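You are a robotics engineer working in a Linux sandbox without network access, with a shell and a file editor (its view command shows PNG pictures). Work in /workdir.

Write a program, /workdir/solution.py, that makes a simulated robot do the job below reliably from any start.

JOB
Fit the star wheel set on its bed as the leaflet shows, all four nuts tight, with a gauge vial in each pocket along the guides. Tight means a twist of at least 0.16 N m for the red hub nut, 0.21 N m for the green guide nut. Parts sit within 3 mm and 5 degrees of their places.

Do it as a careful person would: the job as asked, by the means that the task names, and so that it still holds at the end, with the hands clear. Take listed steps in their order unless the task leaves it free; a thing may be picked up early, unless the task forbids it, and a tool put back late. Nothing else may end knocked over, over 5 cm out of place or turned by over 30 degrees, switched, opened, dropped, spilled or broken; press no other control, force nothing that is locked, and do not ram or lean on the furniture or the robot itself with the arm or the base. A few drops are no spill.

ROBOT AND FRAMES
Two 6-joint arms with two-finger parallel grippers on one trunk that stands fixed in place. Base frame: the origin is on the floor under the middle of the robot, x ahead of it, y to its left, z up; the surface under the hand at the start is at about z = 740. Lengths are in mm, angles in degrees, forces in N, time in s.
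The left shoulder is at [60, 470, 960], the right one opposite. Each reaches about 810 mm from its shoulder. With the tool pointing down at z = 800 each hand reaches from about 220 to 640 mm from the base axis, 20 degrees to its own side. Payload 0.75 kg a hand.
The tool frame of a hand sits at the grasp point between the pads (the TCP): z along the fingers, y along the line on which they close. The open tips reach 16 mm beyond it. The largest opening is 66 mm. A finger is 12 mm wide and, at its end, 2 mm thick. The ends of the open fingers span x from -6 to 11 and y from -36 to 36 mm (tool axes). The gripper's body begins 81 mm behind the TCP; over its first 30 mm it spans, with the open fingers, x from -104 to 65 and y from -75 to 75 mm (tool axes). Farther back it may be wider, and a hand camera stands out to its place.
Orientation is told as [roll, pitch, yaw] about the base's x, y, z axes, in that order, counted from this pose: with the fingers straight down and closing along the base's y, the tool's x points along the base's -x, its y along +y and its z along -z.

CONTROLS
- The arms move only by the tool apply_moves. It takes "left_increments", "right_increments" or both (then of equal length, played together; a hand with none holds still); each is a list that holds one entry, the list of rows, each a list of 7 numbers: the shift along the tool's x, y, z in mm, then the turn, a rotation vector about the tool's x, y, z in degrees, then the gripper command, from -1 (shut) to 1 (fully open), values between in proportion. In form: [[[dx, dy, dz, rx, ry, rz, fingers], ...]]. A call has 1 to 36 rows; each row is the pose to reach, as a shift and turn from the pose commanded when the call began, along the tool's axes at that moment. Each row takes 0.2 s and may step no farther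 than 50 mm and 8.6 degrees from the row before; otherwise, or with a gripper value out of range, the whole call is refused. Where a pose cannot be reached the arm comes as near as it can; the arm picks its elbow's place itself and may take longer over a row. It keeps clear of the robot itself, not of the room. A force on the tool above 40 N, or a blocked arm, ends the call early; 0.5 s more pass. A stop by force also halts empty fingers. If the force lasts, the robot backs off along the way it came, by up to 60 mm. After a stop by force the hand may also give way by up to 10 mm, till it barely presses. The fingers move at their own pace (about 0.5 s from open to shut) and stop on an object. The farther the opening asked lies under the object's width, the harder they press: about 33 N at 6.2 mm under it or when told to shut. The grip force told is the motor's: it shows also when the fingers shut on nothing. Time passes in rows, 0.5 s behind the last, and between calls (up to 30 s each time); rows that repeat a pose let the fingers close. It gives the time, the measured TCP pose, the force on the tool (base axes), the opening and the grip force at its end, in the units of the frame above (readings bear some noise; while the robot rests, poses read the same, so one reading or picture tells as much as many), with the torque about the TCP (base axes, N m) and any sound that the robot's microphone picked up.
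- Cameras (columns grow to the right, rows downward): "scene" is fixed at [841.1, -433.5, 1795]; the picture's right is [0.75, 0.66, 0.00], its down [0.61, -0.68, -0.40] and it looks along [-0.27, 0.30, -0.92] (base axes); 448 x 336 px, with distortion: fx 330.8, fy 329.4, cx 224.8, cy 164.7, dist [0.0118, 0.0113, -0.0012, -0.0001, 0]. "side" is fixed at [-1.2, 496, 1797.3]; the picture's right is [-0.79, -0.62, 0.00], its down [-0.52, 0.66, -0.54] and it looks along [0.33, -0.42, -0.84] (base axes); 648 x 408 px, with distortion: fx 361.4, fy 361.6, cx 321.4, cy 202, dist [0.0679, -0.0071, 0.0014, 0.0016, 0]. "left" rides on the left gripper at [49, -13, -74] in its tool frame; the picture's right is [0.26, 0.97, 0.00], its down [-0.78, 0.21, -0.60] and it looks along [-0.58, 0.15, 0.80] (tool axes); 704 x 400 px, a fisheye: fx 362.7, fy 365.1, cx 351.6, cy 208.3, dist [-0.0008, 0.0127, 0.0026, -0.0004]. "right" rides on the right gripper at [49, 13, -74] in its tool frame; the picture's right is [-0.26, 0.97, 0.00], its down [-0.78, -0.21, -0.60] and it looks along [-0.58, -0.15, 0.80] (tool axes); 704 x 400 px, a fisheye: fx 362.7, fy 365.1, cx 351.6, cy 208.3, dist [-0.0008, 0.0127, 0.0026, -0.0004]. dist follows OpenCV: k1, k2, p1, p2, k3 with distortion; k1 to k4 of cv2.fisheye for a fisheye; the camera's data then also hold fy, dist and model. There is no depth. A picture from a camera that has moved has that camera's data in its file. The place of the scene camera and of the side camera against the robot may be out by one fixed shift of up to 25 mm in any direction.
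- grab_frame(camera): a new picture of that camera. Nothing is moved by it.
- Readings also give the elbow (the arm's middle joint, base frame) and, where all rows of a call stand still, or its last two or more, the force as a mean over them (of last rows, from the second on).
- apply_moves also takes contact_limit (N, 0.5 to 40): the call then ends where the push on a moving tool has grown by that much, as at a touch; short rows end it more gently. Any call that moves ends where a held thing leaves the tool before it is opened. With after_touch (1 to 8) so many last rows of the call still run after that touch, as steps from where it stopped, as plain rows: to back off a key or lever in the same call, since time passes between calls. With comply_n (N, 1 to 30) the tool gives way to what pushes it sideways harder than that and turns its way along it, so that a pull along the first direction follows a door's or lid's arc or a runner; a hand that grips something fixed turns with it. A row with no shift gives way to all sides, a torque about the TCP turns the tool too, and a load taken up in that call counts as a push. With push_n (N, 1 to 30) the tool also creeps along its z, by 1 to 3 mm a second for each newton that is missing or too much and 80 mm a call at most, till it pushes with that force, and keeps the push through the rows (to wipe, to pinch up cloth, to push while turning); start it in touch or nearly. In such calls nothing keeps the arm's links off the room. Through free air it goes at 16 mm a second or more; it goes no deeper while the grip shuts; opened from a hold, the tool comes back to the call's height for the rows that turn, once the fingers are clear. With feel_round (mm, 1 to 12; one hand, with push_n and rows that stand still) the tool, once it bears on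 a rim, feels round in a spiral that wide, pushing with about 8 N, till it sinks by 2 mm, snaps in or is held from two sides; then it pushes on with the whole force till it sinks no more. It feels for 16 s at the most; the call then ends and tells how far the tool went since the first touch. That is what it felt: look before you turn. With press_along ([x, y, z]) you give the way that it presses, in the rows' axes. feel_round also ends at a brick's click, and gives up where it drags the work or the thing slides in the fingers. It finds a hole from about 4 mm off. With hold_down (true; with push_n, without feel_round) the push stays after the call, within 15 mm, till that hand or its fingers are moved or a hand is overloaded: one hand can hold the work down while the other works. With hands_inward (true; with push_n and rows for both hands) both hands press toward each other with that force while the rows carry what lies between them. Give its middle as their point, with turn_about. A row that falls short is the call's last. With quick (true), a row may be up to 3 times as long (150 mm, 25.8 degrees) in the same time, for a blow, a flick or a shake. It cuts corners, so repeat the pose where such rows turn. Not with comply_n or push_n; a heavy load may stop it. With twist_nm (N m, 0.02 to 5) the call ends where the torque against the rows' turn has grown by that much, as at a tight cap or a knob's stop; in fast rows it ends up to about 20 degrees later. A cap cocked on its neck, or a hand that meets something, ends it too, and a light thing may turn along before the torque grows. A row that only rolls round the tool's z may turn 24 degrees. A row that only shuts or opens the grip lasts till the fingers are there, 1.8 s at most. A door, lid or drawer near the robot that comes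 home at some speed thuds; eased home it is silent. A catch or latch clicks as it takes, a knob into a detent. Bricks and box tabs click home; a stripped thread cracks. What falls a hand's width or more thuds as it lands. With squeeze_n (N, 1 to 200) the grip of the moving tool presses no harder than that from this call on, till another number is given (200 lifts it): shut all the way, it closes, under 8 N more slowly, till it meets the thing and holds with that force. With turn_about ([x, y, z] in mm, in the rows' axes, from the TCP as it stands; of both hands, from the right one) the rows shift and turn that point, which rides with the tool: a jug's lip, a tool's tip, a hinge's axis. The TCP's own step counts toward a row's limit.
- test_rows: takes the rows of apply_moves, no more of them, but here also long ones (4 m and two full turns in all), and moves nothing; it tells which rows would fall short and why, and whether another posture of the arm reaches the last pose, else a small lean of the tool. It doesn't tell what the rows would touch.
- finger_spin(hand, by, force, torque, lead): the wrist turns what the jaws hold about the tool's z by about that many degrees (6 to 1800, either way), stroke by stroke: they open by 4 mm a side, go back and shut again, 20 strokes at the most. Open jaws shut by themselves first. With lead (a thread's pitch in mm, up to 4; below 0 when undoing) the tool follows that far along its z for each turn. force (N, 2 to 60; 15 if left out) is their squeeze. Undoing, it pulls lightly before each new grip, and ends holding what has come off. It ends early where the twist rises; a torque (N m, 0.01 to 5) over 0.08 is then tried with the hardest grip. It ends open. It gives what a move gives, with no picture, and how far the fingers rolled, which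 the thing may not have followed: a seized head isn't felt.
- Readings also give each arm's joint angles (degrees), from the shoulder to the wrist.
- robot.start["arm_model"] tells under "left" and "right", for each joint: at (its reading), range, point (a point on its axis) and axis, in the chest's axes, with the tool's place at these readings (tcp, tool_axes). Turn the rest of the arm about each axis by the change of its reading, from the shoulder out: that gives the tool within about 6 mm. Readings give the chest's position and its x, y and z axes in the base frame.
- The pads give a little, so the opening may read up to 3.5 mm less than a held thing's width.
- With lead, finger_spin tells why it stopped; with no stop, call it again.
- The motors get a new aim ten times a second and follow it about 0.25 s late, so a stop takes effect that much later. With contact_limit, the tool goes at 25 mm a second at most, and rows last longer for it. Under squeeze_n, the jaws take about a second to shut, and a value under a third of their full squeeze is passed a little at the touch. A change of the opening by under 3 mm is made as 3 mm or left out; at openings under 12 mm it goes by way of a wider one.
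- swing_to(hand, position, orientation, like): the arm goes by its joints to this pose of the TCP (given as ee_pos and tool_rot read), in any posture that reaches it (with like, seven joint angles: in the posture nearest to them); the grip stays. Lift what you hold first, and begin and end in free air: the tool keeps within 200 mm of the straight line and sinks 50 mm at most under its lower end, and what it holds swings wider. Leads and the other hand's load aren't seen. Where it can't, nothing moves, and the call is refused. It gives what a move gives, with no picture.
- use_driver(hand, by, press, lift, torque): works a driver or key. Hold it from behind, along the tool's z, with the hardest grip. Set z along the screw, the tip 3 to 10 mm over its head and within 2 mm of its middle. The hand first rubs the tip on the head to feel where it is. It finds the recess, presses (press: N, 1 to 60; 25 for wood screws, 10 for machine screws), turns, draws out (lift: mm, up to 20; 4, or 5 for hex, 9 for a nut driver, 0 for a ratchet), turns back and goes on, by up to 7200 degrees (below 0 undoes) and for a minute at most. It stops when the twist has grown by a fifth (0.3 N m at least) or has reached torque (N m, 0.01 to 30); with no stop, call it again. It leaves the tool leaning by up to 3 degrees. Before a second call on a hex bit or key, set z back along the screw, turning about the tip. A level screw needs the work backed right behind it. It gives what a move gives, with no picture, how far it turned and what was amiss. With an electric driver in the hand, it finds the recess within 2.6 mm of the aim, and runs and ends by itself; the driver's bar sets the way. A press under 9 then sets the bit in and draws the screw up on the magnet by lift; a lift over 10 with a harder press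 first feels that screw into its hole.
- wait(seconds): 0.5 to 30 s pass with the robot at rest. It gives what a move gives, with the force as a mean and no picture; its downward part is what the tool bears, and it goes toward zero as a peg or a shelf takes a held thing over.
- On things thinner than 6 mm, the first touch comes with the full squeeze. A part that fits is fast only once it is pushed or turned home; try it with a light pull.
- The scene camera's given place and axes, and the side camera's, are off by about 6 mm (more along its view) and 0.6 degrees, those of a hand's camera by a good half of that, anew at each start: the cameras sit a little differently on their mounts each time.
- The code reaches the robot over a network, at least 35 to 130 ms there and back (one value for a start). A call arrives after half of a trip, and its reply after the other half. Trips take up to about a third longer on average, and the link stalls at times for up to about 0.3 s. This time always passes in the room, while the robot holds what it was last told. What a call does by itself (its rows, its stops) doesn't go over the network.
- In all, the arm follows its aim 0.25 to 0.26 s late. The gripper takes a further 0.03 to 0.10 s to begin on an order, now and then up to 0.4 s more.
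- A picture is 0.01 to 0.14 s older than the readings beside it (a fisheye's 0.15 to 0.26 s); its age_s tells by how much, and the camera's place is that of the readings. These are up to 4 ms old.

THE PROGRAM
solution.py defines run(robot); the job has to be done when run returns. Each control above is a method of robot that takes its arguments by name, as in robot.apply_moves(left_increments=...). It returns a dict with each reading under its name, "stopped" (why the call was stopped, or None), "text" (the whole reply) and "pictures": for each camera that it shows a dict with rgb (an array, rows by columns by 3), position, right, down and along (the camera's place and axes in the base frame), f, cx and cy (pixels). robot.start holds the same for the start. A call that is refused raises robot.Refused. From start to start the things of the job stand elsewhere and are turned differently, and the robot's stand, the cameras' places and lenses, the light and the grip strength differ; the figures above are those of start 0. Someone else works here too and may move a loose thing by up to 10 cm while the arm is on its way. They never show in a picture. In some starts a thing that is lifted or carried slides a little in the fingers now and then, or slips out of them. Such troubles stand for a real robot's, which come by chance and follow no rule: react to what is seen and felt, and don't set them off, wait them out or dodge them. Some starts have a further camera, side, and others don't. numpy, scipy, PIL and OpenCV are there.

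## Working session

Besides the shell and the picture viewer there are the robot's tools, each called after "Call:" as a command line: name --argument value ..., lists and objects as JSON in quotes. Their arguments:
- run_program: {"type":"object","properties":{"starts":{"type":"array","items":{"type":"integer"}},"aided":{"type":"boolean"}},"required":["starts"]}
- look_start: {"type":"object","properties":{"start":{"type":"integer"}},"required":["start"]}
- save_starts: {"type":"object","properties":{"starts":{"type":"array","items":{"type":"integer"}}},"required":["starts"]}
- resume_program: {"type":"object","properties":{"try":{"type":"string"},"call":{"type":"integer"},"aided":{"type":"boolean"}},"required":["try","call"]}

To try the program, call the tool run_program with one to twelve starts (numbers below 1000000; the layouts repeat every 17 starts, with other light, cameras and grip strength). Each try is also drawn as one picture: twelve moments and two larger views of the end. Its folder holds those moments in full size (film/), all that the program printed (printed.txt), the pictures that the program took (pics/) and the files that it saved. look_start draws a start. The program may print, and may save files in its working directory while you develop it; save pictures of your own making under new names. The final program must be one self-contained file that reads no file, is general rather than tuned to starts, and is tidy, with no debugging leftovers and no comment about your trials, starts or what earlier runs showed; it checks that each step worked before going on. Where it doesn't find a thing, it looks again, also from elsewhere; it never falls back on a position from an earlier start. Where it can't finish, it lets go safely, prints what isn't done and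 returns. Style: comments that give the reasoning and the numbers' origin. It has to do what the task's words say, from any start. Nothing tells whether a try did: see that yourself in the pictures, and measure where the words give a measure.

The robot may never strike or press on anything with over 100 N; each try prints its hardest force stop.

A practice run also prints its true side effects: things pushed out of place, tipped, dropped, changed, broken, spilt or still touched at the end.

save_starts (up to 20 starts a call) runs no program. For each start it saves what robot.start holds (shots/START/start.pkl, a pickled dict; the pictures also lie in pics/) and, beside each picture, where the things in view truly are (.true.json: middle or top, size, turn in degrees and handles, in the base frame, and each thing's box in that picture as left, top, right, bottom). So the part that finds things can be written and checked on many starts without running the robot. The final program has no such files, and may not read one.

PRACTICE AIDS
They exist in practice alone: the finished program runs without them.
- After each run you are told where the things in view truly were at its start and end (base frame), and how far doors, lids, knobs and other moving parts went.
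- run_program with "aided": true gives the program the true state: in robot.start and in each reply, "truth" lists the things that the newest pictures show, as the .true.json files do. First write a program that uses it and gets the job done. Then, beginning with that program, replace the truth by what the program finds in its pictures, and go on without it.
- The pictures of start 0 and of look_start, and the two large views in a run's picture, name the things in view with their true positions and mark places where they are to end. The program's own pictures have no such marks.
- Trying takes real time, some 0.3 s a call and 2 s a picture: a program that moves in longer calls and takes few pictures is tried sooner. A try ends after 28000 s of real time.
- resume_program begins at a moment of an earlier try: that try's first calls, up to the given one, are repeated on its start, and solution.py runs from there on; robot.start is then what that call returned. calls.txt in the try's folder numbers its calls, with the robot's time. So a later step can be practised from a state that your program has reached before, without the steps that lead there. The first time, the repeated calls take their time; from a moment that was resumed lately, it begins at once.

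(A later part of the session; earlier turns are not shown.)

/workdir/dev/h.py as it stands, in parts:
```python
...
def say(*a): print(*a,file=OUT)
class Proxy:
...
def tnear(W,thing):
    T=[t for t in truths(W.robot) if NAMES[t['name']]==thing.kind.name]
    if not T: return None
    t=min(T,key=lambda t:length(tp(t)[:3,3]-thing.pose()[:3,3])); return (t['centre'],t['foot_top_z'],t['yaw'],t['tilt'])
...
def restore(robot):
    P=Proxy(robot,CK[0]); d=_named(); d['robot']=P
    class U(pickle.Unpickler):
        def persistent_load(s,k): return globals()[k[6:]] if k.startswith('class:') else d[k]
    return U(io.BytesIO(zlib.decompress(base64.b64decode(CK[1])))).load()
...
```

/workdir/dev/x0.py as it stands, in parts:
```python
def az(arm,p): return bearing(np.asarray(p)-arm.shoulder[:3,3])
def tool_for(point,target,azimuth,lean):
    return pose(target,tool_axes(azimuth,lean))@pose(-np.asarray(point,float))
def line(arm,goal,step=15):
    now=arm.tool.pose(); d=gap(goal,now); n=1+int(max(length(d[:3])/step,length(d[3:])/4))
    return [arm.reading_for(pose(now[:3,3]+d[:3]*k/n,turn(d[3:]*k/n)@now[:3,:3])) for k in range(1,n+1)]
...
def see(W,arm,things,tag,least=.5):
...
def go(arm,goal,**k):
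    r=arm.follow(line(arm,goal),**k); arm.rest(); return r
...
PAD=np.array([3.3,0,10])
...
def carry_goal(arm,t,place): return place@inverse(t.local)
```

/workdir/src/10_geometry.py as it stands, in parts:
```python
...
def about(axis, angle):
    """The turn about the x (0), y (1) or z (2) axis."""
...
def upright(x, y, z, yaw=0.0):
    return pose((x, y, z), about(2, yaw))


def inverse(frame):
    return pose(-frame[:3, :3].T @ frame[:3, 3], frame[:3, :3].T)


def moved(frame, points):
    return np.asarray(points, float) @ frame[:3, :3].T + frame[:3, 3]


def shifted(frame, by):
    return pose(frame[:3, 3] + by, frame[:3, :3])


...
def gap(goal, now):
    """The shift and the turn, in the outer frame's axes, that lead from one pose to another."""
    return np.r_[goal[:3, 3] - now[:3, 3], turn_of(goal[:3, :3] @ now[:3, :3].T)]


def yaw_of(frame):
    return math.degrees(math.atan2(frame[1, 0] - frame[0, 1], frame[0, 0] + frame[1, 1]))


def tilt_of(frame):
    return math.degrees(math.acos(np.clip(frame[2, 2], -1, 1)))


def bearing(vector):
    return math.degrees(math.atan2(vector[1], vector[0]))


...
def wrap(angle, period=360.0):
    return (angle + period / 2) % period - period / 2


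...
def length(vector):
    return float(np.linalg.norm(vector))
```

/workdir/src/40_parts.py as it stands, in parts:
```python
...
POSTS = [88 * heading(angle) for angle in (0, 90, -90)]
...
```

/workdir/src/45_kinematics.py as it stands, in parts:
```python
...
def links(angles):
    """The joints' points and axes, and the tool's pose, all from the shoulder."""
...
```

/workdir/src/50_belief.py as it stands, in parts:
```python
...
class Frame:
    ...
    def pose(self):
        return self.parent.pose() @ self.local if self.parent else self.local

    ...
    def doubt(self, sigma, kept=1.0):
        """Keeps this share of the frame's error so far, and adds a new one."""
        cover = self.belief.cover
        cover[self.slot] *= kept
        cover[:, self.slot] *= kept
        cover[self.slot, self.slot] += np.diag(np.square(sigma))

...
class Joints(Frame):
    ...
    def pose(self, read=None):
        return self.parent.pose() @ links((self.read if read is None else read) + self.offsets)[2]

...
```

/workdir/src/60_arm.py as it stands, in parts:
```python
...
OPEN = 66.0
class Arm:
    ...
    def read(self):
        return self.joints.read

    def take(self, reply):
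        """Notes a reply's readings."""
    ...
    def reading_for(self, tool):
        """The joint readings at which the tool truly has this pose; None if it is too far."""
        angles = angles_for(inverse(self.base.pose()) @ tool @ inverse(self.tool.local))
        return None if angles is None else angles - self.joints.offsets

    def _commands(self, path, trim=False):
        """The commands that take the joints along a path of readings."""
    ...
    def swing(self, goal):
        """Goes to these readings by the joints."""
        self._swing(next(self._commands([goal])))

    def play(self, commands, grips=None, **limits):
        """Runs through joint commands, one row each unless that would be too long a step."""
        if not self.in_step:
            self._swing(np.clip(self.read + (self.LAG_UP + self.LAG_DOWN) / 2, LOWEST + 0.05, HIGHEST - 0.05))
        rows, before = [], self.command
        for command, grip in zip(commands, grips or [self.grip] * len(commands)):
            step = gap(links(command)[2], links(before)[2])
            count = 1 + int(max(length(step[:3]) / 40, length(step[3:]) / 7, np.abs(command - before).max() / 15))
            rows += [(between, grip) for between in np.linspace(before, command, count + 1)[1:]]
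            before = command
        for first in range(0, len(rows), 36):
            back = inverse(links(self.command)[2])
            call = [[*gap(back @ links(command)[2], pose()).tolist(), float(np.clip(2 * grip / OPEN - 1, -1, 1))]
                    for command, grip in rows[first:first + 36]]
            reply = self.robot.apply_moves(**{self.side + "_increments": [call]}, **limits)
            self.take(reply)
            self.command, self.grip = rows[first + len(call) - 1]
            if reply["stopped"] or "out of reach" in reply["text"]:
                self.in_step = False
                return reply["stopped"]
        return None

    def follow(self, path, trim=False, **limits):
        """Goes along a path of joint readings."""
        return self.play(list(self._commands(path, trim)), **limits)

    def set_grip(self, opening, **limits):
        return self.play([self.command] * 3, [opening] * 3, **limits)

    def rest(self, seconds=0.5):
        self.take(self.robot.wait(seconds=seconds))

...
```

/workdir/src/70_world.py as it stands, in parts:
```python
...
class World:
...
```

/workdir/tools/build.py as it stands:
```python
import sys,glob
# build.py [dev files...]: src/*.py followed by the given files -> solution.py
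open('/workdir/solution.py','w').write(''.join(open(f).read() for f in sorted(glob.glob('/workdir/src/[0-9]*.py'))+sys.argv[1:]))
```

```bash
cd /workdir; grep -v "^left\|^right\|^chest\|^t:\|^dict" runs/010_start1/out.txt | cut -c1-150 | sed -n '1,60p'
```

```text
[-33.69  46.59  52.34   0.    53.07  -0.  ]
swing    t=4.1 [-0.1   0.27  0.56 -0.08 -0.01  0.08] [-2.8  0.2 -6.8] [-0.11  0.21  0.56 -0.1   0.03  0.1 ]
wait     t=5.1 [-0.11  0.49  0.45 -0.09  0.13  0.08] [-3.1  0.3 -8.8] [-0.11  0.51  0.46 -0.1   0.13  0.1 ]
wait     t=6.2 [-0.1   0.49  0.45 -0.08  0.1   0.08] [-3.   0.3 -8.8] [-0.11  0.51  0.46 -0.1   0.13  0.1 ]
wait     t=7.3 [-0.1   0.5   0.45 -0.08  0.1   0.08] [-3.   0.3 -8.9] [-0.11  0.51  0.46 -0.1   0.13  0.1 ]
zero1    t=8.1 [-0.1   0.53  0.39 -0.08  0.13  0.08] [-2.9  0.3 -8.9] [-0.11  0.51  0.36 -0.1   0.13  0.1 ]
zero1    t=8.9 [-0.08  0.53  0.39 -0.11  0.12  0.1 ] [-2.8  0.4 -8.9] [-0.11  0.51  0.36 -0.1   0.13  0.1 ]
zero1    t=9.7 [-0.08  0.56  0.35 -0.11  0.19  0.1 ] [-2.8  0.4 -9. ] [-0.11  0.51  0.36 -0.1   0.23  0.1 ]
zero1    t=10.5 [-0.08  0.58  0.33 -0.11  0.2   0.1 ] [-2.8  0.4 -9.1] [-0.11  0.61  0.36 -0.1   0.23  0.1 ]
zero1    t=11.3 [-0.08  0.59  0.32 -0.11  0.19  0.1 ] [-2.7  0.4 -9.1] [-0.11  0.61  0.36 -0.1   0.23  0.1 ]
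zero1    t=12.1 [-0.08  0.6   0.32 -0.11  0.19  0.1 ] [-2.7  0.4 -9.2] [-0.11  0.61  0.36 -0.1   0.23  0.1 ]
zero6    t=13.9 [-0.04  0.64  0.25 -0.12  0.2   0.11] [-2.4  0.6 -9.3] [-0.01  0.61  0.26 -0.1   0.23  0.1 ]
zero6    t=15.7 [-0.04  0.65  0.26 -0.11  0.2   0.11] [-2.4  0.7 -9.5] [-0.01  0.61  0.26 -0.1   0.23  0.1 ]
zero6    t=17.5 [-0.03  0.69  0.23 -0.11  0.2   0.11] [-2.3  0.7 -9.7] [-0.01  0.71  0.26 -0.1   0.23  0.1 ]
zero6    t=19.3 [-0.04  0.72  0.23 -0.11  0.18  0.11] [ -2.3   0.6 -10. ] [-0.01  0.71  0.26 -0.1   0.23  0.1 ]
swing0   t=20.1 [-0.04  0.73  0.23 -0.12  0.18  0.08] [ -2.3   0.6 -10.1] [-0.01  0.71  0.26 -0.1   0.23  0.1 ]
swing0   t=20.9 [-0.03  0.74  0.23 -0.12  0.2   0.08] [ -2.3   0.7 -10.2] [-0.01  0.71  0.26 -0.1   0.23  0.1 ]
swing0   t=21.6 [-0.03  0.74  0.23 -0.12  0.19  0.08] [ -2.3   0.7 -10.3] [-0.01  0.71  0.26 -0.1   0.23  0.1 ]
swing0   t=22.4 [-0.03  0.75  0.23 -0.12  0.19  0.08] [ -2.3   0.7 -10.4] [-0.01  0.71  0.26 -0.1   0.23  0.1 ]
sw sh    t=23.2 [-0.03  0.62  0.21 -0.12  0.2   0.08] [-2.17  0.61 -8.8 ] [-0.01  0.66  0.26 -0.1   0.23  0.1 ]
sw sh    t=24.0 [-0.01  0.46  0.43 -0.11 -0.19  0.09] [-1.63  0.52 -7.8 ] [-0.01  0.51  0.46 -0.1  -0.17  0.1 ]
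sw sh    t=24.8 [-0.02  0.57  0.38 -0.12  0.13  0.09] [-2.49  1.03 -9.2 ] [-0.01  0.56  0.36 -0.1   0.13  0.1 ]
sw sh    t=25.6 [-0.01  0.42  0.39 -0.11  0.13  0.09] [-2.35  1.03 -7.61] [-0.01  0.41  0.36 -0.1   0.13  0.1 ]
sw sh    t=26.4 [-0.01  0.29  0.58 -0.11 -0.28  0.09] [-1.8   0.63 -6.81] [-0.01  0.26  0.56 -0.1  -0.27  0.1 ]
sw sh    t=27.2 [-0.02  0.38  0.6  -0.12  0.16  0.08] [-3.25  1.43 -8.51] [-0.01  0.41  0.56 -0.1   0.13  0.1 ]
sw sh    t=28.0 [-0.01  0.27  0.57 -0.11 -0.1   0.09] [-2.19  0.93 -6.72] [-0.01  0.26  0.56 -0.1  -0.07  0.1 ]
sw sh    t=28.8 [ 0.    0.44  0.57 -0.11 -0.09  0.09] [-2.34  1.22 -8.62] [-0.01  0.41  0.56 -0.1  -0.07  0.1 ]
swing    t=30.6 [ 0.    0.27  0.47  0.11 -0.05  0.11] [-1.5  1.4 -6.2] [-0.01  0.31  0.46  0.1  -0.07  0.1 ]
row sh   t=31.4 [-0.    0.46  0.46  0.11  0.1   0.11] [-2.07  1.71 -8.5 ] [-0.01  0.46  0.46  0.1   0.13  0.1 ]
row sh   t=32.2 [-0.    0.38  0.44  0.11  0.11  0.11] [-1.93  1.62 -7.4 ] [-0.01  0.41  0.46  0.1   0.13  0.1 ]
row sh   t=33.0 [-0.    0.4   0.58  0.11  0.01  0.11] [-2.19  1.83 -8.5 ] [-0.01  0.36  0.56  0.1   0.03  0.1 ]
row sh   t=33.8 [-0.01  0.34  0.6   0.11  0.15  0.11] [-2.65  2.03 -8.11] [-0.01  0.31  0.56  0.1   0.13  0.1 ]
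row sh   t=34.6 [-0.01  0.21  0.62  0.11 -0.11  0.1 ] [-1.9   1.53 -6.41] [-0.01  0.26  0.66  0.1  -0.07  0.1 ]
row sh   t=35.4 [-0.01  0.39  0.59  0.11 -0.05  0.11] [-2.15  1.73 -8.21] [-0.01  0.41  0.56  0.1  -0.07  0.1 ]
row sh   t=36.2 [-0.    0.42  0.58  0.12 -0.04  0.11] [-2.19  1.83 -8.52] [-0.01  0.46  0.56  0.1  -0.07  0.1 ]
row sh   t=37.0 [-0.01  0.31  0.56  0.11 -0.1   0.11] [-1.84  1.52 -7.02] [-0.01  0.31  0.56  0.1  -0.07  0.1 ]
swing    t=38.8 [-0.03  0.21  0.45  0.01 -0.08  0.09] [-1.6  0.7 -5.3] [-0.01  0.21  0.46 -0.   -0.07  0.1 ]
sw wa    t=39.6 [-0.07  0.49  0.37  0.01  0.02  0.09] [-2.18  0.53 -8.1 ] [-0.07  0.51  0.36 -0.    0.03  0.1 ]
sw wa    t=40.4 [-0.13  0.5   0.37  0.01  0.03  0.09] [-2.55 -0.03 -8.2 ] [-0.13  0.51  0.36 -0.    0.03  0.1 ]
sw wa    t=41.2 [-0.17  0.51  0.37 -0.    0.03  0.17] [-2.83 -0.4  -8.3 ] [-0.19  0.51  0.36 -0.    0.03  0.2 ]
sw wa    t=42.0 [-0.2   0.53  0.37  0.    0.02 -0.02] [-3.   -0.77 -8.5 ] [-0.25  0.51  0.36 -0.    0.03  0.  ]
sw wa    t=42.8 [-0.21  0.51  0.42 -0.   -0.02 -0.  ] [-3.08 -0.83 -8.6 ] [-0.21  0.51  0.46 -0.    0.03  0.  ]
sw wa    t=43.6 [-0.19  0.52  0.41 -0.01 -0.03 -0.01] [-2.95 -0.7  -8.7 ] [-0.17  0.51  0.46 -0.    0.03  0.  ]
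sw wa    t=44.4 [-0.17  0.53  0.45 -0.01 -0.02 -0.01] [-3.02 -0.37 -9.1 ] [-0.13  0.51  0.46 -0.    0.03  0.  ]
sw wa    t=45.2 [-0.22  0.54  0.49 -0.01 -0.06 -0.01] [-3.4  -0.84 -9.4 ] [-0.19  0.51  0.46 -0.   -0.07  0.  ]
row wa   t=46.8 [ 0.13  0.58  0.45 -0.08  0.01  0.11] [-1.38  2.43 -9.6 ] [ 0.13  0.61  0.46 -0.1   0.03  0.1 ]
row wa   t=47.6 [ 0.06  0.62  0.36 -0.08  0.1   0.11] [-1.75  1.77 -9.6 ] [ 0.07  0.61  0.36 -0.1   0.13  0.1 ]
row wa   t=48.4 [ 0.    0.62  0.36 -0.08  0.1   0.11] [-2.13  1.2  -9.6 ] [ 0.01  0.61  0.36 -0.1   0.13  0.1 ]
row wa   t=49.2 [-0.06  0.63  0.34 -0.08  0.08  0.11] [-2.4   0.53 -9.6 ] [-0.05  0.61  0.36 -0.1   0.13  0.1 ]
row wa   t=50.0 [-0.11  0.65  0.3  -0.13  0.12  0.19] [-2.78 -0.03 -9.6 ] [-0.11  0.61  0.26 -0.1   0.13  0.2 ]
row wa   t=50.8 [-0.16  0.68  0.25 -0.13  0.11  0.19] [-2.95 -0.6  -9.6 ] [-0.17  0.71  0.26 -0.1   0.13  0.2 ]
row wa   t=51.6 [-0.1   0.7   0.24 -0.21  0.1   0.28] [-2.62 -0.27 -9.7 ] [-0.13  0.71  0.26 -0.2   0.13  0.3 ]
row wa   t=52.4 [-0.14  0.72  0.22 -0.17  0.18  0.08] [-3.   -0.54 -9.9 ] [-0.19  0.71  0.26 -0.2   0.23  0.1 ]
[-34.32  63.07  40.23   0.    14.7    0.  ]
swing    t=56.5 [ 0.08  0.47  0.76  0.27  0.28 -0.13] [ -2.    3.  -13.3] [ 0.12  0.43  0.77  0.3   0.3  -0.1 ]
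wait     t=57.6 [ 0.07  0.63  0.6   0.49  0.3  -0.32] [ -1.9   3.  -14.1] [ 0.12  0.63  0.57  0.5   0.3  -0.3 ]
wait     t=58.7 [ 0.07  0.64  0.54  0.49  0.31 -0.3 ] [ -1.9   2.9 -13.9] [ 0.12  0.63  0.47  0.5   0.3  -0.3 ]
wait     t=59.8 [ 0.06  0.68  0.48  0.49  0.29 -0.3 ] [ -1.8   2.7 -13.8] [ 0.12  0.73  0.47  0.5   0.3  -0.3 ]
zero1    t=60.6 [ 0.06  0.68  0.48  0.49  0.29 -0.3 ] [ -1.8   2.7 -13.8] [ 0.12  0.73  0.47  0.5   0.3  -0.3 ]
zero1    t=61.4 [ 0.06  0.69  0.48  0.5   0.29 -0.3 ] [ -1.8   2.7 -13.9] [ 0.02  0.73  0.47  0.5   0.3  -0.3 ]
```

```bash
cd /workdir; cat > dev/x4.py <<'E'
@guarded
def run(robot):
    W,(i,a)=restore(robot); L,R=W.arms; t=W.things[i]; L.take(robot.start)
    g=lambda az_:tool_for(PAD,moved(t.pose(),(0,0,17)),az_,35)
    for sq,step in ((8,10),(12,6),(18,6),(25,6),(200,6),(200,6)):
        L.follow([L.reading_for(g(a)@pose((0,0,-10))),L.reading_for(g(a))]); L.rest()
        L.set_grip(0,squeeze_n=sq); say('squeeze',sq,W.robot.last['left_gripper_force'],L.opening)
        path=[L.reading_for(g(x)) for x in np.arange(a-step,a-61,-step)]; 
        for x,c in zip(np.arange(a-step,a-61,-step),list(L._commands(path))):
            if L.play([c]): break
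            say('  %.0f'%(x-a),'az %.1f'%(bearing(L.tool.pose()[:3,1])-90-a),'tq',L.torque,'f',L.force,'w',L.opening,W.robot.last['left_gripper_force'],'z %.1f'%L.tool.pose()[2,3],'lag',(L.command-L.read),tnear(W,t)[2])
        L.set_grip(42); say(tnear(W,t)); L.follow([L.reading_for(g(x)) for x in np.linspace(a-55,a,8)]); L.rest()
        t.doubt((.1,.1,.7,.1,.1,12)); see(W,L,[W.bed,t],'k'); say(tnear(W,t),yaw_of(t.pose())); a+=wrap(tnear(W,t)[2]-a,60)
        a0=az(L,t.pose()[:3,3]); a=a0+30+wrap(a-a0-30,60)
E
python tools/build.py dev/h.py runs/014_start0/ck_nutlow_229.txt dev/x0.py dev/x4.py
```

```text
(no output)
```

Call:
resume_program --try "014_start0" --call 222 --aided true

```text
start 0: the program ran to its end; ended at 448 s after 33 calls; force stops 0; side effects: none; picture: runs/016_start0/film.png
truly, at the start (base frame, mm): shaft collar middle [287.0, -154.0, 746.0], turned 94.0 degrees; star wheel middle [683.0, -195.0, 751.0], turned -70.0 degrees; curved guide middle [414.0, 450.0, 745.0], turned -73.0 degrees; star wheel middle [649.0, -406.0, 751.0], turned 135.0 degrees; curved guide middle [684.0, 322.0, 745.0], turned -122.0 degrees; post spacer middle [333.0, -308.0, 746.0], turned -112.0 degrees; post spacer middle [429.0, -203.0, 746.0], turned -170.0 degrees; post spacer middle [556.0, -228.0, 746.0], turned -33.0 degrees; gauge vial middle [427.0, 144.0, 771.0], turned 156.0 degrees; gauge vial middle [460.0, 27.0, 771.0], turned 142.0 degrees; gauge vial middle [404.0, -92.0, 771.0], turned -32.0 degrees; gauge vial middle [460.0, -133.0, 771.0], turned 108.0 degrees; red hub nut middle [516.0, -287.0, 753.0], turned -178.0 degrees; green guide nut middle [465.0, 196.0, 753.0], turned -85.0 degrees; green guide nut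 middle [503.0, 301.0, 753.0], turned 154.0 degrees; green guide nut middle [407.0, 260.0, 753.0], turned 110.0 degrees
truly, at the end (base frame, mm): shaft collar middle [287.0, -154.0, 746.0], turned 94.0 degrees; star wheel middle [683.0, -195.0, 751.0], turned -70.0 degrees; curved guide middle [414.0, 450.0, 745.0], turned -73.0 degrees; star wheel middle [649.0, -406.0, 751.0], turned 135.0 degrees; curved guide middle [684.0, 322.0, 745.0], turned -122.0 degrees; post spacer middle [333.0, -308.0, 746.0], turned -112.0 degrees; post spacer middle [429.0, -203.0, 746.0], turned -170.0 degrees; post spacer middle [556.0, -228.0, 746.0], turned -33.0 degrees; gauge vial middle [427.0, 144.0, 771.0], turned 156.0 degrees; gauge vial middle [460.0, 27.0, 771.0], turned 142.0 degrees; gauge vial middle [404.0, -92.0, 771.0], turned -32.0 degrees; gauge vial middle [460.0, -133.0, 771.0], turned 108.0 degrees; red hub nut middle [516.0, -287.0, 753.0], turned -178.0 degrees; green guide nut middle [614.0, 117.0, 809.0], turned -33.0 degrees; green guide nut middle [503.0, 301.0, 753.0], turned 154.0 degrees; green guide nut middle [407.0, 260.0, 753.0], turned 110.0 degrees
its)
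  File "solution.py", line 819, in g
    s.n+=1; r=f(**kw); s.last=r; s.truth=r.get('truth',s.truth); s.t=r.get('t',s.t)
              ~^^^^^^
           ~~~~~~~~~~~~^^
Refused: row 8 steps farther than a row can; nothing moved
```

```bash
cd /workdir; cat runs/016_start0/out.txt | cut -c1-200
```

```text
squeeze 8 8.5 25.1
  -10 az -9.5 tq [0.24 0.09 0.08] f [ 6.2 -5.1  2.1] w 25.3 9.4 z 825.8 lag [-0.05 -3.02  1.19  0.05 -1.3  -0.11] 16.0
  -20 az -19.9 tq [0.18 0.11 0.06] f [10.2 -6.3  0.5] w 25.3 9.9 z 825.9 lag [-0.02 -2.58  0.22 -0.27 -0.36  0.2 ] 6.0
  -30 az -29.9 tq [ 0.16 -0.01  0.06] f [ 8.3 -5.3  0.1] w 25.3 9.7 z 825.9 lag [ 0.01 -2.59  0.17 -0.47 -0.25  0.41] -4.0
  -40 az -39.6 tq [0.14 0.07 0.11] f [ 8.1 -4.8  0.3] w 25.3 9.6 z 825.7 lag [ 0.03 -2.64  0.2  -0.49 -0.17  0.86] -13.0
  -50 az -49.5 tq [ 0.05 -0.15  0.21] f [ 4.6 -3.5  0. ] w 25.3 9.6 z 825.7 lag [ 0.05 -2.56 -0.01 -0.43  0.16  0.95] -22.0
  -60 az -59.3 tq [0.07 0.13 0.13] f [ 6.5 -4.1  0.3] w 25.9 7.4 z 825.6 lag [ 0.13 -2.62  0.2  -0.57 -0.26  1.3 ] -29.0
([614.0, 117.0, 809.0], [796.0, 822.0], -29.0, 0)
  see 243 k bed:True 0.82 n583 chi0.4 [-0.33 -0.25 -0.01 -0.04  0.04 -0.08] | green nut:True 0.76 n320 chi0.1 [-0.01  0.03 -0.05  0.    0.02  3.43]
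([614.0, 117.0, 809.0], [796.0, 822.0], -29.0, 0) -58.457864515518835
squeeze 12 10.3 25.1
  -6 az -5.1 tq [0.01 0.08 0.25] f [-1.2  1.   5. ] w 26.1 13.1 z 821.4 lag [ 0.18 -0.6   0.2  -0.62 -0.27  1.51] -29.0
  -12 az -11.4 tq [-0.01 -0.17  0.35] f [-5.5  2.7  0.8] w 26.2 13.4 z 821.4 lag [ 0.06 -0.57 -0.57  0.05  0.03  0.77] -33.0
  -18 az -17.2 tq [0.04 0.   0.29] f [-3.2  2.5  1.7] w 27.4 13.7 z 821.7 lag [ 0.13 -0.53 -0.54 -0.36 -0.02  1.28] -33.0
  -24 az -23.2 tq [-0.04  0.08  0.25] f [-8.3  3.1  1.5] w 28.2 13.1 z 821.8 lag [ 0.07 -0.6  -0.32 -0.3  -0.43  1.36] -33.0
  -30 az -29.4 tq [ 0.01 -0.09  0.36] f [-6.6  2.3  0.7] w 28.6 13.1 z 821.8 lag [ 0.12 -0.48 -0.59 -0.31 -0.14  1.05] -33.0
  -36 az -35.3 tq [ 0.05 -0.15  0.28] f [-7.3  1.5  0.5] w 29.0 13.0 z 821.7 lag [ 0.1  -0.25 -1.17 -0.    0.44  0.75] -33.0
  -42 az -41.3 tq [ 0.02 -0.12  0.23] f [-7.2  1.7  0.3] w 29.0 13.1 z 821.7 lag [ 0.13 -0.11 -1.45 -0.05  0.61  0.65] -33.0
  -48 az -47.7 tq [ 0.01 -0.09  0.15] f [-6.2  2.5 -0.6] w 28.2 10.6 z 821.8 lag [ 0.25 -0.01 -1.62 -0.15  0.96  0.15] -33.0
  -54 az -54.1 tq [ 0.01 -0.03  0.08] f [-4.7  1.4  1.9] w 27.0 10.5 z 822.2 lag [ 0.21 -0.12 -1.26 -0.27  0.36 -0.02] -33.0
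  -60 az -60.1 tq [ 0.02 -0.01  0.08] f [-4.4  1.   0.4] w 25.8 10.4 z 821.8 lag [ 0.33  0.05 -1.66 -0.28  0.64 -0.09] -33.0
([614.0, 117.0, 809.0], [796.0, 822.0], -33.0, 0)
  see 261 k bed:True 0.80 n802 chi5.8 [-0.26  0.74  0.96  0.12  0.1   0.21] | green nut:True 0.75 n321 chi2.1 [ 0.09  0.25 -0.64 -0.06 -0.11 -4.47]
([614.0, 117.0, 809.0], [796.0, 822.0], -33.0, 0) -62.9054312896937
Traceback (most recent call last):
  File "solution.py", line 862, in run
    try: f(robot)
         ~^^^^^^^
  File "solution.py", line 919, in run
    L.follow([L.reading_for(g(a)@pose((0,0,-10))),L.reading_for(g(a))]); L.rest()
    ~~~~~~~~^^^^^^^^^^^^^^^^^^^^^^^^^^^^^^^^^^^^^^^^^^^^^^^^^^^^^^^^^^^
  File "solution.py", line 713, in follow
    return self.play(list(self._commands(path, trim)), **limits)
           ~~~~~~~~~^^^^^^^^^^^^^^^^^^^^^^^^^^^^^^^^^^^^^^^^^^^^
  File "solution.py", line 703, in play
    reply = self.robot.apply_moves(**{self.side + "_increments": [call]}, **limits)
  File "solution.py", line 819, in g
    s.n+=1; r=f(**kw); s.last=r; s.truth=r.get('truth',s.truth); s.t=r.get('t',s.t)
              ~^^^^^^
Refused: row 8 steps farther than a row can; nothing moved
```

```bash
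cd /workdir; python - <<'E'
s=open('src/60_arm.py').read()
a=s.index("        rows, before = [], self.command\n"); b=s.index("    def follow(")
s=s[:a]+'''        queue = list(zip(commands, grips or [self.grip] * len(commands)))
        while queue:
            back, rows, row = inverse(links(self.command)[2]), [], np.zeros(6)
            while queue and len(rows) < 36:
                command, self.grip = queue[0]
                # A row may step 50 mm and 8.6 degrees.
                for count in range(1, 100):
                    between = self.command + (command - self.command) / count
                    step = gap(back @ links(between)[2], pose()) - row
                    if length(step[:3]) < 40 and length(step[3:]) < 8.4 and np.abs(between - self.command).max() < 18:
                        break
                if count == 1:
                    queue.pop(0)
                self.command, row = between, row + step
                rows.append([*row.tolist(), float(np.clip(2 * self.grip / OPEN - 1, -1, 1))])
            reply = self.robot.apply_moves(**{self.side + "_increments": [rows]}, **limits)
            self.take(reply)
            if reply["stopped"] or "out of reach" in reply["text"]:
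                self.in_step = False
                return reply["stopped"]
        return None

'''+s[b:]
open('src/60_arm.py','w').write(s)
s=open('dev/x4.py').read()
s=s.replace("((8,10),(12,6),(18,6),(25,6),(200,6),(200,6))","((12,30),(16,6),(20,6),(25,6),(200,6),(200,6))").replace("path=[L.reading_for(g(x)) for x in np.arange(a-step,a-61,-step)]; ","path=[L.reading_for(g(x)) for x in np.arange(a-step,a-61,-step)]")
s=s.replace("        L.follow([L.reading_for(g(a)@pose((0,0,-10))),L.reading_for(g(a))]); L.rest()","        L.follow(line(L,g(a)@pose((0,0,-25)))); go(L,g(a))").replace("(12,30)","(12,10)").replace("L.set_grip(42); say(tnear(W,t)); L.follow([L.reading_for(g(x)) for x in np.linspace(a-55,a,8)]); L.rest()","L.set_grip(42); say(tnear(W,t)); go(L,L.tool.pose()@pose((0,0,-25)))")
open('dev/x4.py','w').write(s)
E
python tools/build.py dev/h.py runs/014_start0/ck_nutlow_229.txt dev/x0.py dev/x4.py
```

```text
(no output)
```

Call:
resume_program --try "014_start0" --call 222 --aided true

```text
start 0: the program ran to its end; ended at 531 s after 109 calls; force stops 0; side effects: none; picture: runs/017_start0/film.png
truly, at the start (base frame, mm): shaft collar middle [287.0, -154.0, 746.0], turned 94.0 degrees; star wheel middle [683.0, -195.0, 751.0], turned -70.0 degrees; curved guide middle [414.0, 450.0, 745.0], turned -73.0 degrees; star wheel middle [649.0, -406.0, 751.0], turned 135.0 degrees; curved guide middle [684.0, 322.0, 745.0], turned -122.0 degrees; post spacer middle [333.0, -308.0, 746.0], turned -112.0 degrees; post spacer middle [429.0, -203.0, 746.0], turned -170.0 degrees; post spacer middle [556.0, -228.0, 746.0], turned -33.0 degrees; gauge vial middle [427.0, 144.0, 771.0], turned 156.0 degrees; gauge vial middle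 [460.0, 27.0, 771.0], turned 142.0 degrees; gauge vial middle [404.0, -92.0, 771.0], turned -32.0 degrees; gauge vial middle [460.0, -133.0, 771.0], turned 108.0 degrees; red hub nut middle [516.0, -287.0, 753.0], turned -178.0 degrees; green guide nut middle [465.0, 196.0, 753.0], turned -85.0 degrees; green guide nut middle [503.0, 301.0, 753.0], turned 154.0 degrees; green guide nut middle [407.0, 260.0, 753.0], turned 110.0 degrees
truly, at the end (base frame, mm): shaft collar middle [287.0, -154.0, 746.0], turned 94.0 degrees; star wheel middle [683.0, -195.0, 751.0], turned -70.0 degrees; curved guide middle [414.0, 450.0, 745.0], turned -73.0 degrees; star wheel middle [649.0, -406.0, 751.0], turned 135.0 degrees; curved guide middle [684.0, 322.0, 745.0], turned -122.0 degrees; post spacer middle [333.0, -308.0, 746.0], turned -112.0 degrees; post spacer middle [429.0, -203.0, 746.0], turned -170.0 degrees; post spacer middle [556.0, -228.0, 746.0], turned -33.0 degrees; gauge vial middle [427.0, 144.0, 771.0], turned 156.0 degrees; gauge vial middle [460.0, 27.0, 771.0], turned 142.0 degrees; gauge vial middle [404.0, -92.0, 771.0], turned -32.0 degrees; gauge vial middle [460.0, -133.0, 771.0], turned 108.0 degrees; red hub nut middle [516.0, -287.0, 753.0], turned -178.0 degrees; green guide nut middle [614.0, 117.0, 809.0], turned -33.0 degrees; green guide nut middle [503.0, 301.0, 753.0], turned 154.0 degrees; green guide nut middle [407.0, 260.0, 753.0], turned 110.0 degrees
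```

```bash
cd /workdir; cat runs/017_start0/out.txt | sed 's/lag \[.*\]//' | cut -c1-200
```

```text
squeeze 12 19.9 0.0
  -10 az -9.9 tq [ 0.07 -0.02  0.03] f [10.4 -7.   4.7] w 0.0 20.1 z 838.6  3.0
  -20 az -19.9 tq [ 0.11 -0.02  0.04] f [ 8.7 -5.6  4.3] w 0.0 20.0 z 838.4  3.0
  -30 az -29.9 tq [0.11 0.   0.  ] f [ 7.2 -4.6  4.8] w 0.0 19.8 z 838.3  3.0
  -40 az -40.1 tq [ 0.07 -0.03  0.01] f [ 5.8 -4.4  4.4] w 0.0 19.6 z 838.3  3.0
  -50 az -50.3 tq [ 0.08  0.04 -0.03] f [ 7.  -4.7  4.7] w 0.0 19.9 z 838.2  3.0
  -60 az -60.0 tq [ 0.03 -0.04  0.02] f [ 4.9 -3.2  1.7] w 0.0 19.7 z 838.3  3.0
([614.0, 117.0, 809.0], [796.0, 822.0], 1.0, 0)
  see 244 k bed:True 0.75 n819 chi0.8 [ 0.13  0.05 -0.04 -0.1   0.09 -0.  ] | green nut:True 0.78 n314 chi5.7 [ -0.19   0.14   0.11  -0.01  -0.06 -26.16]
([614.0, 117.0, 809.0], [796.0, 822.0], 1.0, 0) -88.04107563376776
squeeze 16 16.4 25.0
  -6 az -6.0 tq [0.16 0.12 0.1 ] f [ 8.9 -6.7 -1.1] w 25.0 16.3 z 822.1  -5.0
  -12 az -11.9 tq [0.21 0.03 0.1 ] f [ 7.6 -4.9 -1.8] w 25.0 16.4 z 822.0  -11.0
  -18 az -17.5 tq [0.18 0.14 0.18] f [ 8.9 -5.8 -1.6] w 25.0 16.0 z 822.0  -16.0
  -24 az -23.7 tq [0.21 0.04 0.26] f [ 9.6 -7.  -3.3] w 25.0 16.6 z 822.1  -22.0
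  -30 az -29.2 tq [0.2  0.08 0.29] f [ 7.7 -5.8 -2.6] w 25.0 16.6 z 821.8  -27.0
  -36 az -35.0 tq [-0.04 -0.17  0.32] f [ 5.9 -3.5 -8. ] w 25.0 16.9 z 822.2  -32.0
  -42 az -41.3 tq [ 0.   -0.2   0.45] f [-8.   3.2  1.3] w 26.1 16.7 z 821.9  -33.0
  -48 az -47.2 tq [-0.01 -0.13  0.39] f [-6.9  2.7  0.5] w 27.2 17.8 z 822.1  -33.0
  -54 az -53.4 tq [-0.02 -0.14  0.34] f [-7.1  2.6  0.7] w 28.2 16.3 z 822.1  -33.0
  -60 az -59.2 tq [ 0.03 -0.19  0.38] f [-6.3  2.6  1.2] w 28.6 16.1 z 822.0  -33.0
([614.0, 117.0, 809.0], [796.0, 822.0], -33.0, 0)
  see 263 k bed:True 0.75 n656 chi3.3 [-0.28  0.58  0.84 -0.    0.02  0.15] | green nut:True 0.76 n322 chi4.4 [ 0.05  0.17 -0.35 -0.03 -0.07 23.86]
([614.0, 117.0, 809.0], [796.0, 822.0], -33.0, 0) -64.1626547698413
squeeze 20 18.5 25.0
  -6 az -4.6 tq [0.14 0.1  0.51] f [ 5.2 -5.5  0.4] w 25.6 19.9 z 821.1  -33.0
  -12 az -10.9 tq [0.2  0.02 0.53] f [10.8 -8.1 -0.2] w 26.7 20.9 z 826.1  -33.0
  -18 az -16.6 tq [0.16 0.03 0.55] f [11.3 -8.5  0. ] w 27.5 19.9 z 826.2  -33.0
  -24 az -23.2 tq [ 0.01 -0.13  0.29] f [ 14.7 -10.    1.4] w 28.5 19.8 z 826.5  -33.0
  -30 az -29.4 tq [0.16 0.07 0.24] f [10.1 -7.1  0.2] w 28.8 21.4 z 826.3  -33.0
  -36 az -35.1 tq [0.16 0.08 0.28] f [ 7.1 -5.4  0.4] w 28.6 20.8 z 825.9  -33.0
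  -42 az -41.5 tq [0.13 0.06 0.14] f [ 6.  -5.9  0.2] w 28.3 19.3 z 825.8  -33.0
  -48 az -47.9 tq [0.17 0.12 0.07] f [ 6.6 -3.6 -0.3] w 27.2 18.6 z 825.6  -33.0
  -54 az -54.1 tq [ 0.11  0.15 -0.04] f [ 5.8 -3.9  0.1] w 26.1 17.8 z 825.6  -33.0
  -60 az -59.9 tq [0.18 0.11 0.14] f [ 8.3 -5.4  0.7] w 25.0 17.6 z 825.2  -33.0
([614.0, 117.0, 809.0], [796.0, 822.0], -33.0, 0)
  see 282 k bed:True 0.77 n848 chi0.4 [ 0.29 -0.03  0.07 -0.08  0.02  0.05] | green nut:True 0.83 n299 chi0.3 [-0.1   0.06  0.09 -0.   -0.05  0.88]
([614.0, 117.0, 809.0], [796.0, 822.0], -33.0, 0) -63.28725865925159
squeeze 25 22.5 24.6
  -6 az -4.4 tq [0.18 0.14 0.52] f [-1.2 -2.   6.1] w 25.1 24.2 z 831.6  -33.0
  -12 az -10.4 tq [0.2  0.22 0.59] f [ 0.7 -2.1  5.5] w 25.8 26.5 z 832.2  -33.0
  -18 az -16.3 tq [0.22 0.13 0.64] f [ 3.4 -3.8  4.2] w 26.9 28.9 z 832.3  -33.0
  -24 az -22.6 tq [0.18 0.06 0.51] f [ 8.9 -5.7  2.1] w 27.5 31.5 z 832.4  -33.0
  -30 az -28.6 tq [0.11 0.03 0.56] f [12.6 -8.1  0.3] w 27.4 30.8 z 832.6  -33.0
  -36 az -35.4 tq [ 0.22 -0.18  0.32] f [ 19.3 -10.6  -1.7] w 25.6 25.1 z 833.1  -33.0
  -42 az -41.6 tq [-0.1  -0.15  0.18] f [ 20.8 -10.8  -0.7] w 22.9 23.9 z 835.4  -33.0
  STOP 294 stopped in row 1 (left hand): the held thing left the tool; the commanded pose is now the measured one
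([614.0, 117.0, 809.0], [796.0, 822.0], -33.0, 0)
  see 300 k bed:True 0.80 n689 chi1.5 [-0.07  0.49  0.21  0.01  0.12  0.15] | green nut:True 0.76 n336 chi0.4 [ 0.07 -0.1  -0.02  0.06  0.01  0.09]
([614.0, 117.0, 809.0], [796.0, 822.0], -33.0, 0) -63.201842074177605
squeeze 200 32.7 24.6
  -6 az -3.6 tq [0.28 0.23 0.95] f [-2.  -3.   1.8] w 25.3 32.8 z 816.9  -33.0
  -12 az -9.8 tq [0.11 0.11 0.77] f [ 5.3 -5.7  0.8] w 26.6 33.5 z 825.1  -33.0
  -18 az -16.0 tq [0.1  0.11 0.69] f [ 9.1 -6.7  0.3] w 27.5 33.4 z 825.1  -33.0
  -24 az -22.3 tq [0.1  0.09 0.65] f [11.9 -9.6  0.4] w 28.2 32.8 z 825.3  -33.0
  -30 az -28.7 tq [0.16 0.09 0.43] f [ 8.  -4.7 -0.6] w 28.5 33.0 z 824.9  -33.0
  -36 az -35.0 tq [0.23 0.06 0.32] f [ 6.9 -5.5  0.3] w 28.5 32.1 z 824.9  -33.0
  -42 az -41.4 tq [0.14 0.09 0.22] f [ 6.  -3.8 -0.3] w 28.0 32.4 z 824.6  -33.0
  -48 az -47.5 tq [0.13 0.15 0.11] f [ 6.  -3.1  0.7] w 27.2 32.4 z 824.4  -33.0
  -54 az -53.9 tq [ 0.11  0.12 -0.08] f [ 5.6 -4.2  1.5] w 25.8 32.9 z 824.6  -33.0
  -60 az -59.5 tq [0.28 0.04 0.31] f [ 5.4 -3.7 -1.1] w 24.8 33.3 z 824.4  -33.0
([614.0, 117.0, 809.0], [796.0, 822.0], -33.0, 0)
  see 319 k bed:True 0.76 n848 chi0.3 [ 0.26 -0.06 -0.11 -0.05 -0.   -0.01] | green nut:True 0.83 n302 chi0.2 [-0.07  0.06  0.04 -0.01 -0.01  0.06]
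([614.0, 117.0, 809.0], [796.0, 822.0], -33.0, 0) -63.13890466156799
squeeze 200 26.0 0.0
  -6 az -5.9 tq [0.07 0.05 0.02] f [ 7.1 -5.9  2.3] w 0.0 26.1 z 828.1  -33.0
  -12 az -12.1 tq [ 0.09 -0.01  0.06] f [ 7.8 -7.7  4.5] w 0.0 26.4 z 838.2  -33.0
  -18 az -18.1 tq [0.05 0.01 0.05] f [ 7.4 -6.7  5.1] w 0.0 25.5 z 838.2  -33.0
  -24 az -24.2 tq [ 0.07 -0.03  0.06] f [ 5.8 -5.2  5.1] w 0.0 26.1 z 838.0  -33.0
  -30 az -30.1 tq [0.08 0.03 0.06] f [ 6.3 -5.4  3.9] w 0.0 25.4 z 838.2  -33.0
  -36 az -36.0 tq [0.08 0.   0.02] f [ 6.4 -6.2  5. ] w 0.0 26.0 z 838.2  -33.0
  -42 az -42.1 tq [0.09 0.07 0.01] f [ 4.9 -4.3  4.8] w 0.0 25.7 z 838.1  -33.0
  -48 az -48.0 tq [0.07 0.05 0.01] f [ 6.6 -4.9  5.2] w 0.0 25.9 z 838.2  -33.0
  -54 az -54.3 tq [ 0.1   0.13 -0.01] f [ 4.4 -3.7  5.2] w 0.0 26.3 z 838.0  -33.0
  -60 az -59.9 tq [0.08 0.08 0.01] f [ 4.3 -3.6  4.5] w 0.0 25.7 z 837.9  -33.0
([614.0, 117.0, 809.0], [796.0, 822.0], -33.0, 0)
  see 338 k bed:True 0.76 n830 chi0.7 [ 0.19  0.15 -0.16 -0.05  0.07  0.01] | green nut:True 0.81 n299 chi0.0 [-0.   -0.03 -0.06 -0.   -0.02 -0.06]
([614.0, 117.0, 809.0], [796.0, 822.0], -33.0, 0) -63.20204253079103
```

```bash
cd /workdir; cat > dev/x5.py <<'E'
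@guarded
def run(robot):
    W,(i,yaw)=restore(robot); L,R=W.arms; t=W.things[i]
    post=lambda z:moved(W.bed.pose(),POSTS[1]+(0,0,z)); a=az(L,post(0))
    rel=lambda:about(2,-a)@(moved(inverse(W.bed.pose()),t.pose()[:3,3])-POSTS[1])
    for off in ((0,1),(0,1.6),(0,2.2),(0,3),(0,-2),(1.2,0),(2,0),(3,0),(-1.2,0),(-2,0),(-3,0)):
        o=about(2,a)@np.array([*off,0]); g=lambda z:carry_goal(L,t,upright(*(post(z)+o),yaw+60))
        go(L,g(76)); log=[]
        for z in (68,65,63,61,59,57,55):
            L.follow([L.reading_for(g(z))]); log.append(np.round(rel(),1).tolist())
            if rel()[2]<56.5: break
        say(off,*log[1:],L.force); 
        go(L,shifted(L.tool.pose(),(0,0,10)))
        if off in((0,3),(3,0),(-3,0)): t.doubt((.5,.5,.5,1,1,1)); see(W,L,[W.bed,t],'chk'); say(tilt_of(t.pose()))
E
python tools/build.py dev/h.py runs/013_start0/ck_nutover_81.txt dev/x0.py dev/x5.py
```

```text
(no output)
```

Call:
resume_program --try "013_start0" --call 81 --aided true

```text
start 0: the program ran to its end; ended at 199 s after 125 calls; force stops 0; side effects: sw nut0 is still touched; picture: runs/018_start0/film.png
truly, at the start (base frame, mm): shaft collar middle [287.0, -154.0, 746.0], turned 94.0 degrees; star wheel middle [683.0, -195.0, 751.0], turned -70.0 degrees; curved guide middle [414.0, 450.0, 745.0], turned -73.0 degrees; star wheel middle [649.0, -406.0, 751.0], turned 135.0 degrees; curved guide middle [684.0, 322.0, 745.0], turned -122.0 degrees; post spacer middle [333.0, -308.0, 746.0], turned -112.0 degrees; post spacer middle [429.0, -203.0, 746.0], turned -170.0 degrees; post spacer middle [556.0, -228.0, 746.0], turned -33.0 degrees; gauge vial middle [427.0, 144.0, 771.0], turned 156.0 degrees; gauge vial middle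 [460.0, 27.0, 771.0], turned 142.0 degrees; gauge vial middle [404.0, -92.0, 771.0], turned -32.0 degrees; gauge vial middle [460.0, -133.0, 771.0], turned 108.0 degrees; red hub nut middle [516.0, -287.0, 753.0], turned -178.0 degrees; green guide nut middle [465.0, 196.0, 753.0], turned -85.0 degrees; green guide nut middle [503.0, 301.0, 753.0], turned 154.0 degrees; green guide nut middle [407.0, 260.0, 753.0], turned 110.0 degrees
truly, at the end (base frame, mm): shaft collar middle [287.0, -154.0, 746.0], turned 94.0 degrees; star wheel middle [683.0, -195.0, 751.0], turned -70.0 degrees; curved guide middle [414.0, 450.0, 745.0], turned -73.0 degrees; star wheel middle [649.0, -406.0, 751.0], turned 135.0 degrees; curved guide middle [684.0, 322.0, 745.0], turned -122.0 degrees; post spacer middle [333.0, -308.0, 746.0], turned -112.0 degrees; post spacer middle [429.0, -203.0, 746.0], turned -170.0 degrees; post spacer middle [556.0, -228.0, 746.0], turned -33.0 degrees; gauge vial middle [427.0, 144.0, 771.0], turned 156.0 degrees; gauge vial middle [460.0, 27.0, 771.0], turned 142.0 degrees; gauge vial middle [404.0, -92.0, 771.0], turned -32.0 degrees; gauge vial middle [460.0, -133.0, 771.0], turned 108.0 degrees; red hub nut middle [516.0, -287.0, 753.0], turned -178.0 degrees; green guide nut middle [614.0, 118.0, 830.0], turned -33.0 degrees; green guide nut middle [503.0, 301.0, 753.0], turned 154.0 degrees; green guide nut middle [407.0, 260.0, 753.0], turned 110.0 degrees
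```

```bash
cd /workdir; cat runs/018_start0/out.txt | cut -c1-220
```

```text
(0, 1) [-1.4, 0.6, 63.1] [-0.9, 0.5, 61.3] [1.1, 0.4, 62.2] [-0.2, 0.4, 58.5] [-0.3, 0.3, 57.4] [0.2, 0.1, 54.6] [ 2.  -1.2  2.1]
(0, 1.6) [-0.8, 1.2, 64.1] [-1.1, 1.9, 62.8] [0.8, 1.5, 62.5] [0.0, 0.6, 57.9] [-0.5, 0.4, 56.5] [-4.   2.8  0.9]
(0, 2.2) [-0.1, 1.8, 64.4] [-0.2, 1.7, 61.1] [-0.2, 2.1, 60.4] [1.0, 2.1, 60.7] [1.5, 2.3, 60.6] [1.9, 2.0, 60.0] [ 1.  -0.8 10.6]
(0, 3) [-0.7, 2.3, 64.7] [0.3, 2.4, 62.8] [0.5, 2.1, 60.2] [0.6, 2.1, 60.2] [1.5, 1.6, 59.6] [1.2, 0.9, 58.3] [-8.6  3.8  2.9]
  see 126 chk bed:True 0.80 n602 chi0.5 [-0.09 -0.1   0.49 -0.05  0.01 -0.05] | green nut:True 0.74 n302 chi1.5 [-0.33  0.03 -0.04  0.05  1.05  0.15]
1.4255122405450995
(0, -2) [-0.0, -2.1, 65.1] [-0.9, -2.1, 60.8] [-0.8, -2.0, 60.7] [-0.1, -1.9, 59.4] [0.3, -1.0, 58.6] [0.5, -0.7, 58.3] [1.  0.4 4.7]
(1.2, 0) [0.8, -0.1, 64.1] [-0.5, -0.3, 56.8] [-0.5, -0.1, 58.2] [-0.7, -0.3, 58.4] [-0.0, -0.7, 56.3] [-6.   3.8  1.3]
(2, 0) [1.0, -0.1, 64.6] [1.1, -0.1, 62.4] [2.2, -0.1, 61.6] [2.8, 0.5, 61.6] [3.8, 0.2, 60.0] [3.6, 0.1, 60.2] [-7.2  5.6  2.8]
(3, 0) [2.8, 0.0, 63.8] [2.8, -0.2, 61.2] [2.9, -0.3, 61.2] [3.8, -0.8, 60.3] [4.4, -0.1, 59.9] [4.0, -0.0, 60.1] [-3.6  2.4  4.9]
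  see 171 chk bed:True 0.77 n598 chi0.6 [-0.08 -0.05  0.43 -0.01 -0.   -0.09] | green nut:True 0.75 n303 chi1.8 [-0.44  0.03  0.08  0.05  1.12 -0.04]
1.2158020038048516
(-1.2, 0) [-1.0, -1.7, 67.1] [-1.3, 0.2, 63.3] [-1.5, -1.2, 59.5] [-1.6, -0.9, 59.3] [0.0, -1.2, 58.6] [0.6, -0.3, 58.1] [ 1.7 -1.   1.4]
(-2, 0) [-3.4, -0.7, 62.1] [-2.0, 0.5, 61.5] [-1.8, 0.4, 61.3] [-1.9, 0.4, 61.0] [-0.7, -0.3, 57.2] [-0.7, -0.2, 56.2] [-4.4  3.5  1.3]
(-3, 0) [-3.8, -0.4, 63.4] [-2.2, -0.3, 62.5] [-2.2, 0.2, 60.1] [-1.9, -0.7, 59.8] [-1.1, -0.4, 59.2] [-0.7, -0.4, 55.5] [ 4.5 -3.3  1.9]
  see 206 chk bed:True 0.80 n601 chi0.2 [-0.07 -0.1   0.24 -0.06  0.02 -0.03] | green nut:True 0.74 n305 chi0.1 [-0.08  0.   -0.02 -0.01  0.18  0.04]
0.48446100586574276
```

```bash
cd /workdir; cat > dev/x6.py <<'E'
@guarded
def run(robot):
    W=World(Proxy(robot)); L,R=W.arms; D=[]
    R.swing(R.reading_for(tool_for((0,0,0),(330,-440,980),0,10)))
    mid=(L.LAG_UP+L.LAG_DOWN)/2
    def log(tag): D.append((tag,L.command.copy(),L.read.copy(),L.force,L.torque,L.robot.t))
    for p,lean,da in (((612,118,880),28,0),((612,30,880),42,12)):
        q0=L.reading_for(tool_for((0,0,0),p,az(L,p)+da,lean))
        for j in range(6):
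            e=np.eye(6)[j]; h=(L.LAG_UP-L.LAG_DOWN)[j]/2
            L.swing(q0-3); L.swing(q0); L.play([L.read+mid]); c=L.command.copy(); log('start')
            for sg in (1,-1):
                for k in range(10): c=c+sg*e*max(h*.4,.1); L.play([c]); log(f'ramp{j}')
            for k in range(6): c=c+e*1.5*(1 if k<3 else -1.6); L.play([c]); log(f'big{j}')
    pickle.dump(D,open('d.pkl','wb'))
E
python tools/build.py dev/h.py dev/x0.py dev/x6.py
```

```text
(no output)
```

Call:
run_program --starts '[1]' --aided true

```text
start 1: the program ran to its end; ended at 288 s after 349 calls; force stops 0; side effects: none; picture: runs/019_start1/film.png
truly, at the start (base frame, mm): shaft collar middle [330.0, -290.0, 746.0], turned 137.0 degrees; star wheel middle [684.0, -182.0, 751.0], turned -77.0 degrees; curved guide middle [564.0, 340.0, 745.0], turned -103.0 degrees; star wheel middle [659.0, -345.0, 751.0], turned 87.0 degrees; curved guide middle [720.0, 317.0, 745.0], turned -89.0 degrees; post spacer middle [465.0, -166.0, 746.0], turned -22.0 degrees; post spacer middle [396.0, -176.0, 746.0], turned -40.0 degrees; post spacer middle [531.0, -227.0, 746.0], turned -9.0 degrees; gauge vial middle [443.0, 139.0, 771.0], turned -119.0 degrees; gauge vial middle [528.0, -161.0, 771.0], turned -26.0 degrees; gauge vial middle [459.0, -94.0, 771.0], turned 80.0 degrees; gauge vial middle [404.0, -380.0, 771.0], turned -99.0 degrees; red hub nut middle [466.0, 20.0, 753.0], turned 56.0 degrees; green guide nut middle [325.0, 211.0, 753.0], turned -92.0 degrees; green guide nut middle [356.0, -52.0, 753.0], turned -117.0 degrees; green guide nut middle [372.0, 361.0, 753.0], turned 166.0 degrees
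truly, at the end (base frame, mm): shaft collar middle [330.0, -290.0, 746.0], turned 137.0 degrees; star wheel middle [684.0, -182.0, 751.0], turned -77.0 degrees; curved guide middle [564.0, 340.0, 745.0], turned -103.0 degrees; star wheel middle [659.0, -345.0, 751.0], turned 87.0 degrees; curved guide middle [720.0, 317.0, 745.0], turned -89.0 degrees; post spacer middle [465.0, -166.0, 746.0], turned -22.0 degrees; post spacer middle [396.0, -176.0, 746.0], turned -40.0 degrees; post spacer middle [531.0, -227.0, 746.0], turned -9.0 degrees; gauge vial middle [443.0, 139.0, 771.0], turned -119.0 degrees; gauge vial middle [528.0, -161.0, 771.0], turned -26.0 degrees; gauge vial middle [459.0, -94.0, 771.0], turned 80.0 degrees; gauge vial middle [404.0, -380.0, 771.0], turned -99.0 degrees; red hub nut middle [466.0, 20.0, 753.0], turned 56.0 degrees; green guide nut middle [325.0, 211.0, 753.0], turned -92.0 degrees; green guide nut middle [356.0, -52.0, 753.0], turned -117.0 degrees; green guide nut middle [372.0, 361.0, 753.0], turned 166.0 degrees
```

```bash
cd /workdir; cat runs/019_start1/out.txt; cat > dev/u2.py <<'E'
import pickle,numpy as np,cv2
D=pickle.load(open('runs/019_start1/d.pkl','rb'))
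n=len(D); im=np.full((6*170,n*5+20,3),255,np.uint8)
for j in range(6):
    base=None
    for i,(tag,c,q,f,tq,t) in enumerate(D):
        if tag=='start': base=q[j]; cv2.line(im,(i*5,j*170),(i*5,j*170+170),(200,200,200)); pq=None
        sc=50 if j!=1 else 25
        a=(i*5,int(j*170+110-sc*np.clip(q[j]-base,-1.2,2.2*50/sc))); b=(i*5,int(j*170+110-sc*np.clip(c[j]-base-[0,-1.65,-.3,0,-.13,0][j],-1.2*50/sc,2.2*50/sc)))
        if pq: cv2.line(im,pq[0],a,(0,0,255),2); cv2.line(im,pq[1],b,(255,0,0),1)
        pq=(a,b)
cv2.imwrite('view/a.png',im)
E
python dev/u2.py
```

```text
(no output)
```

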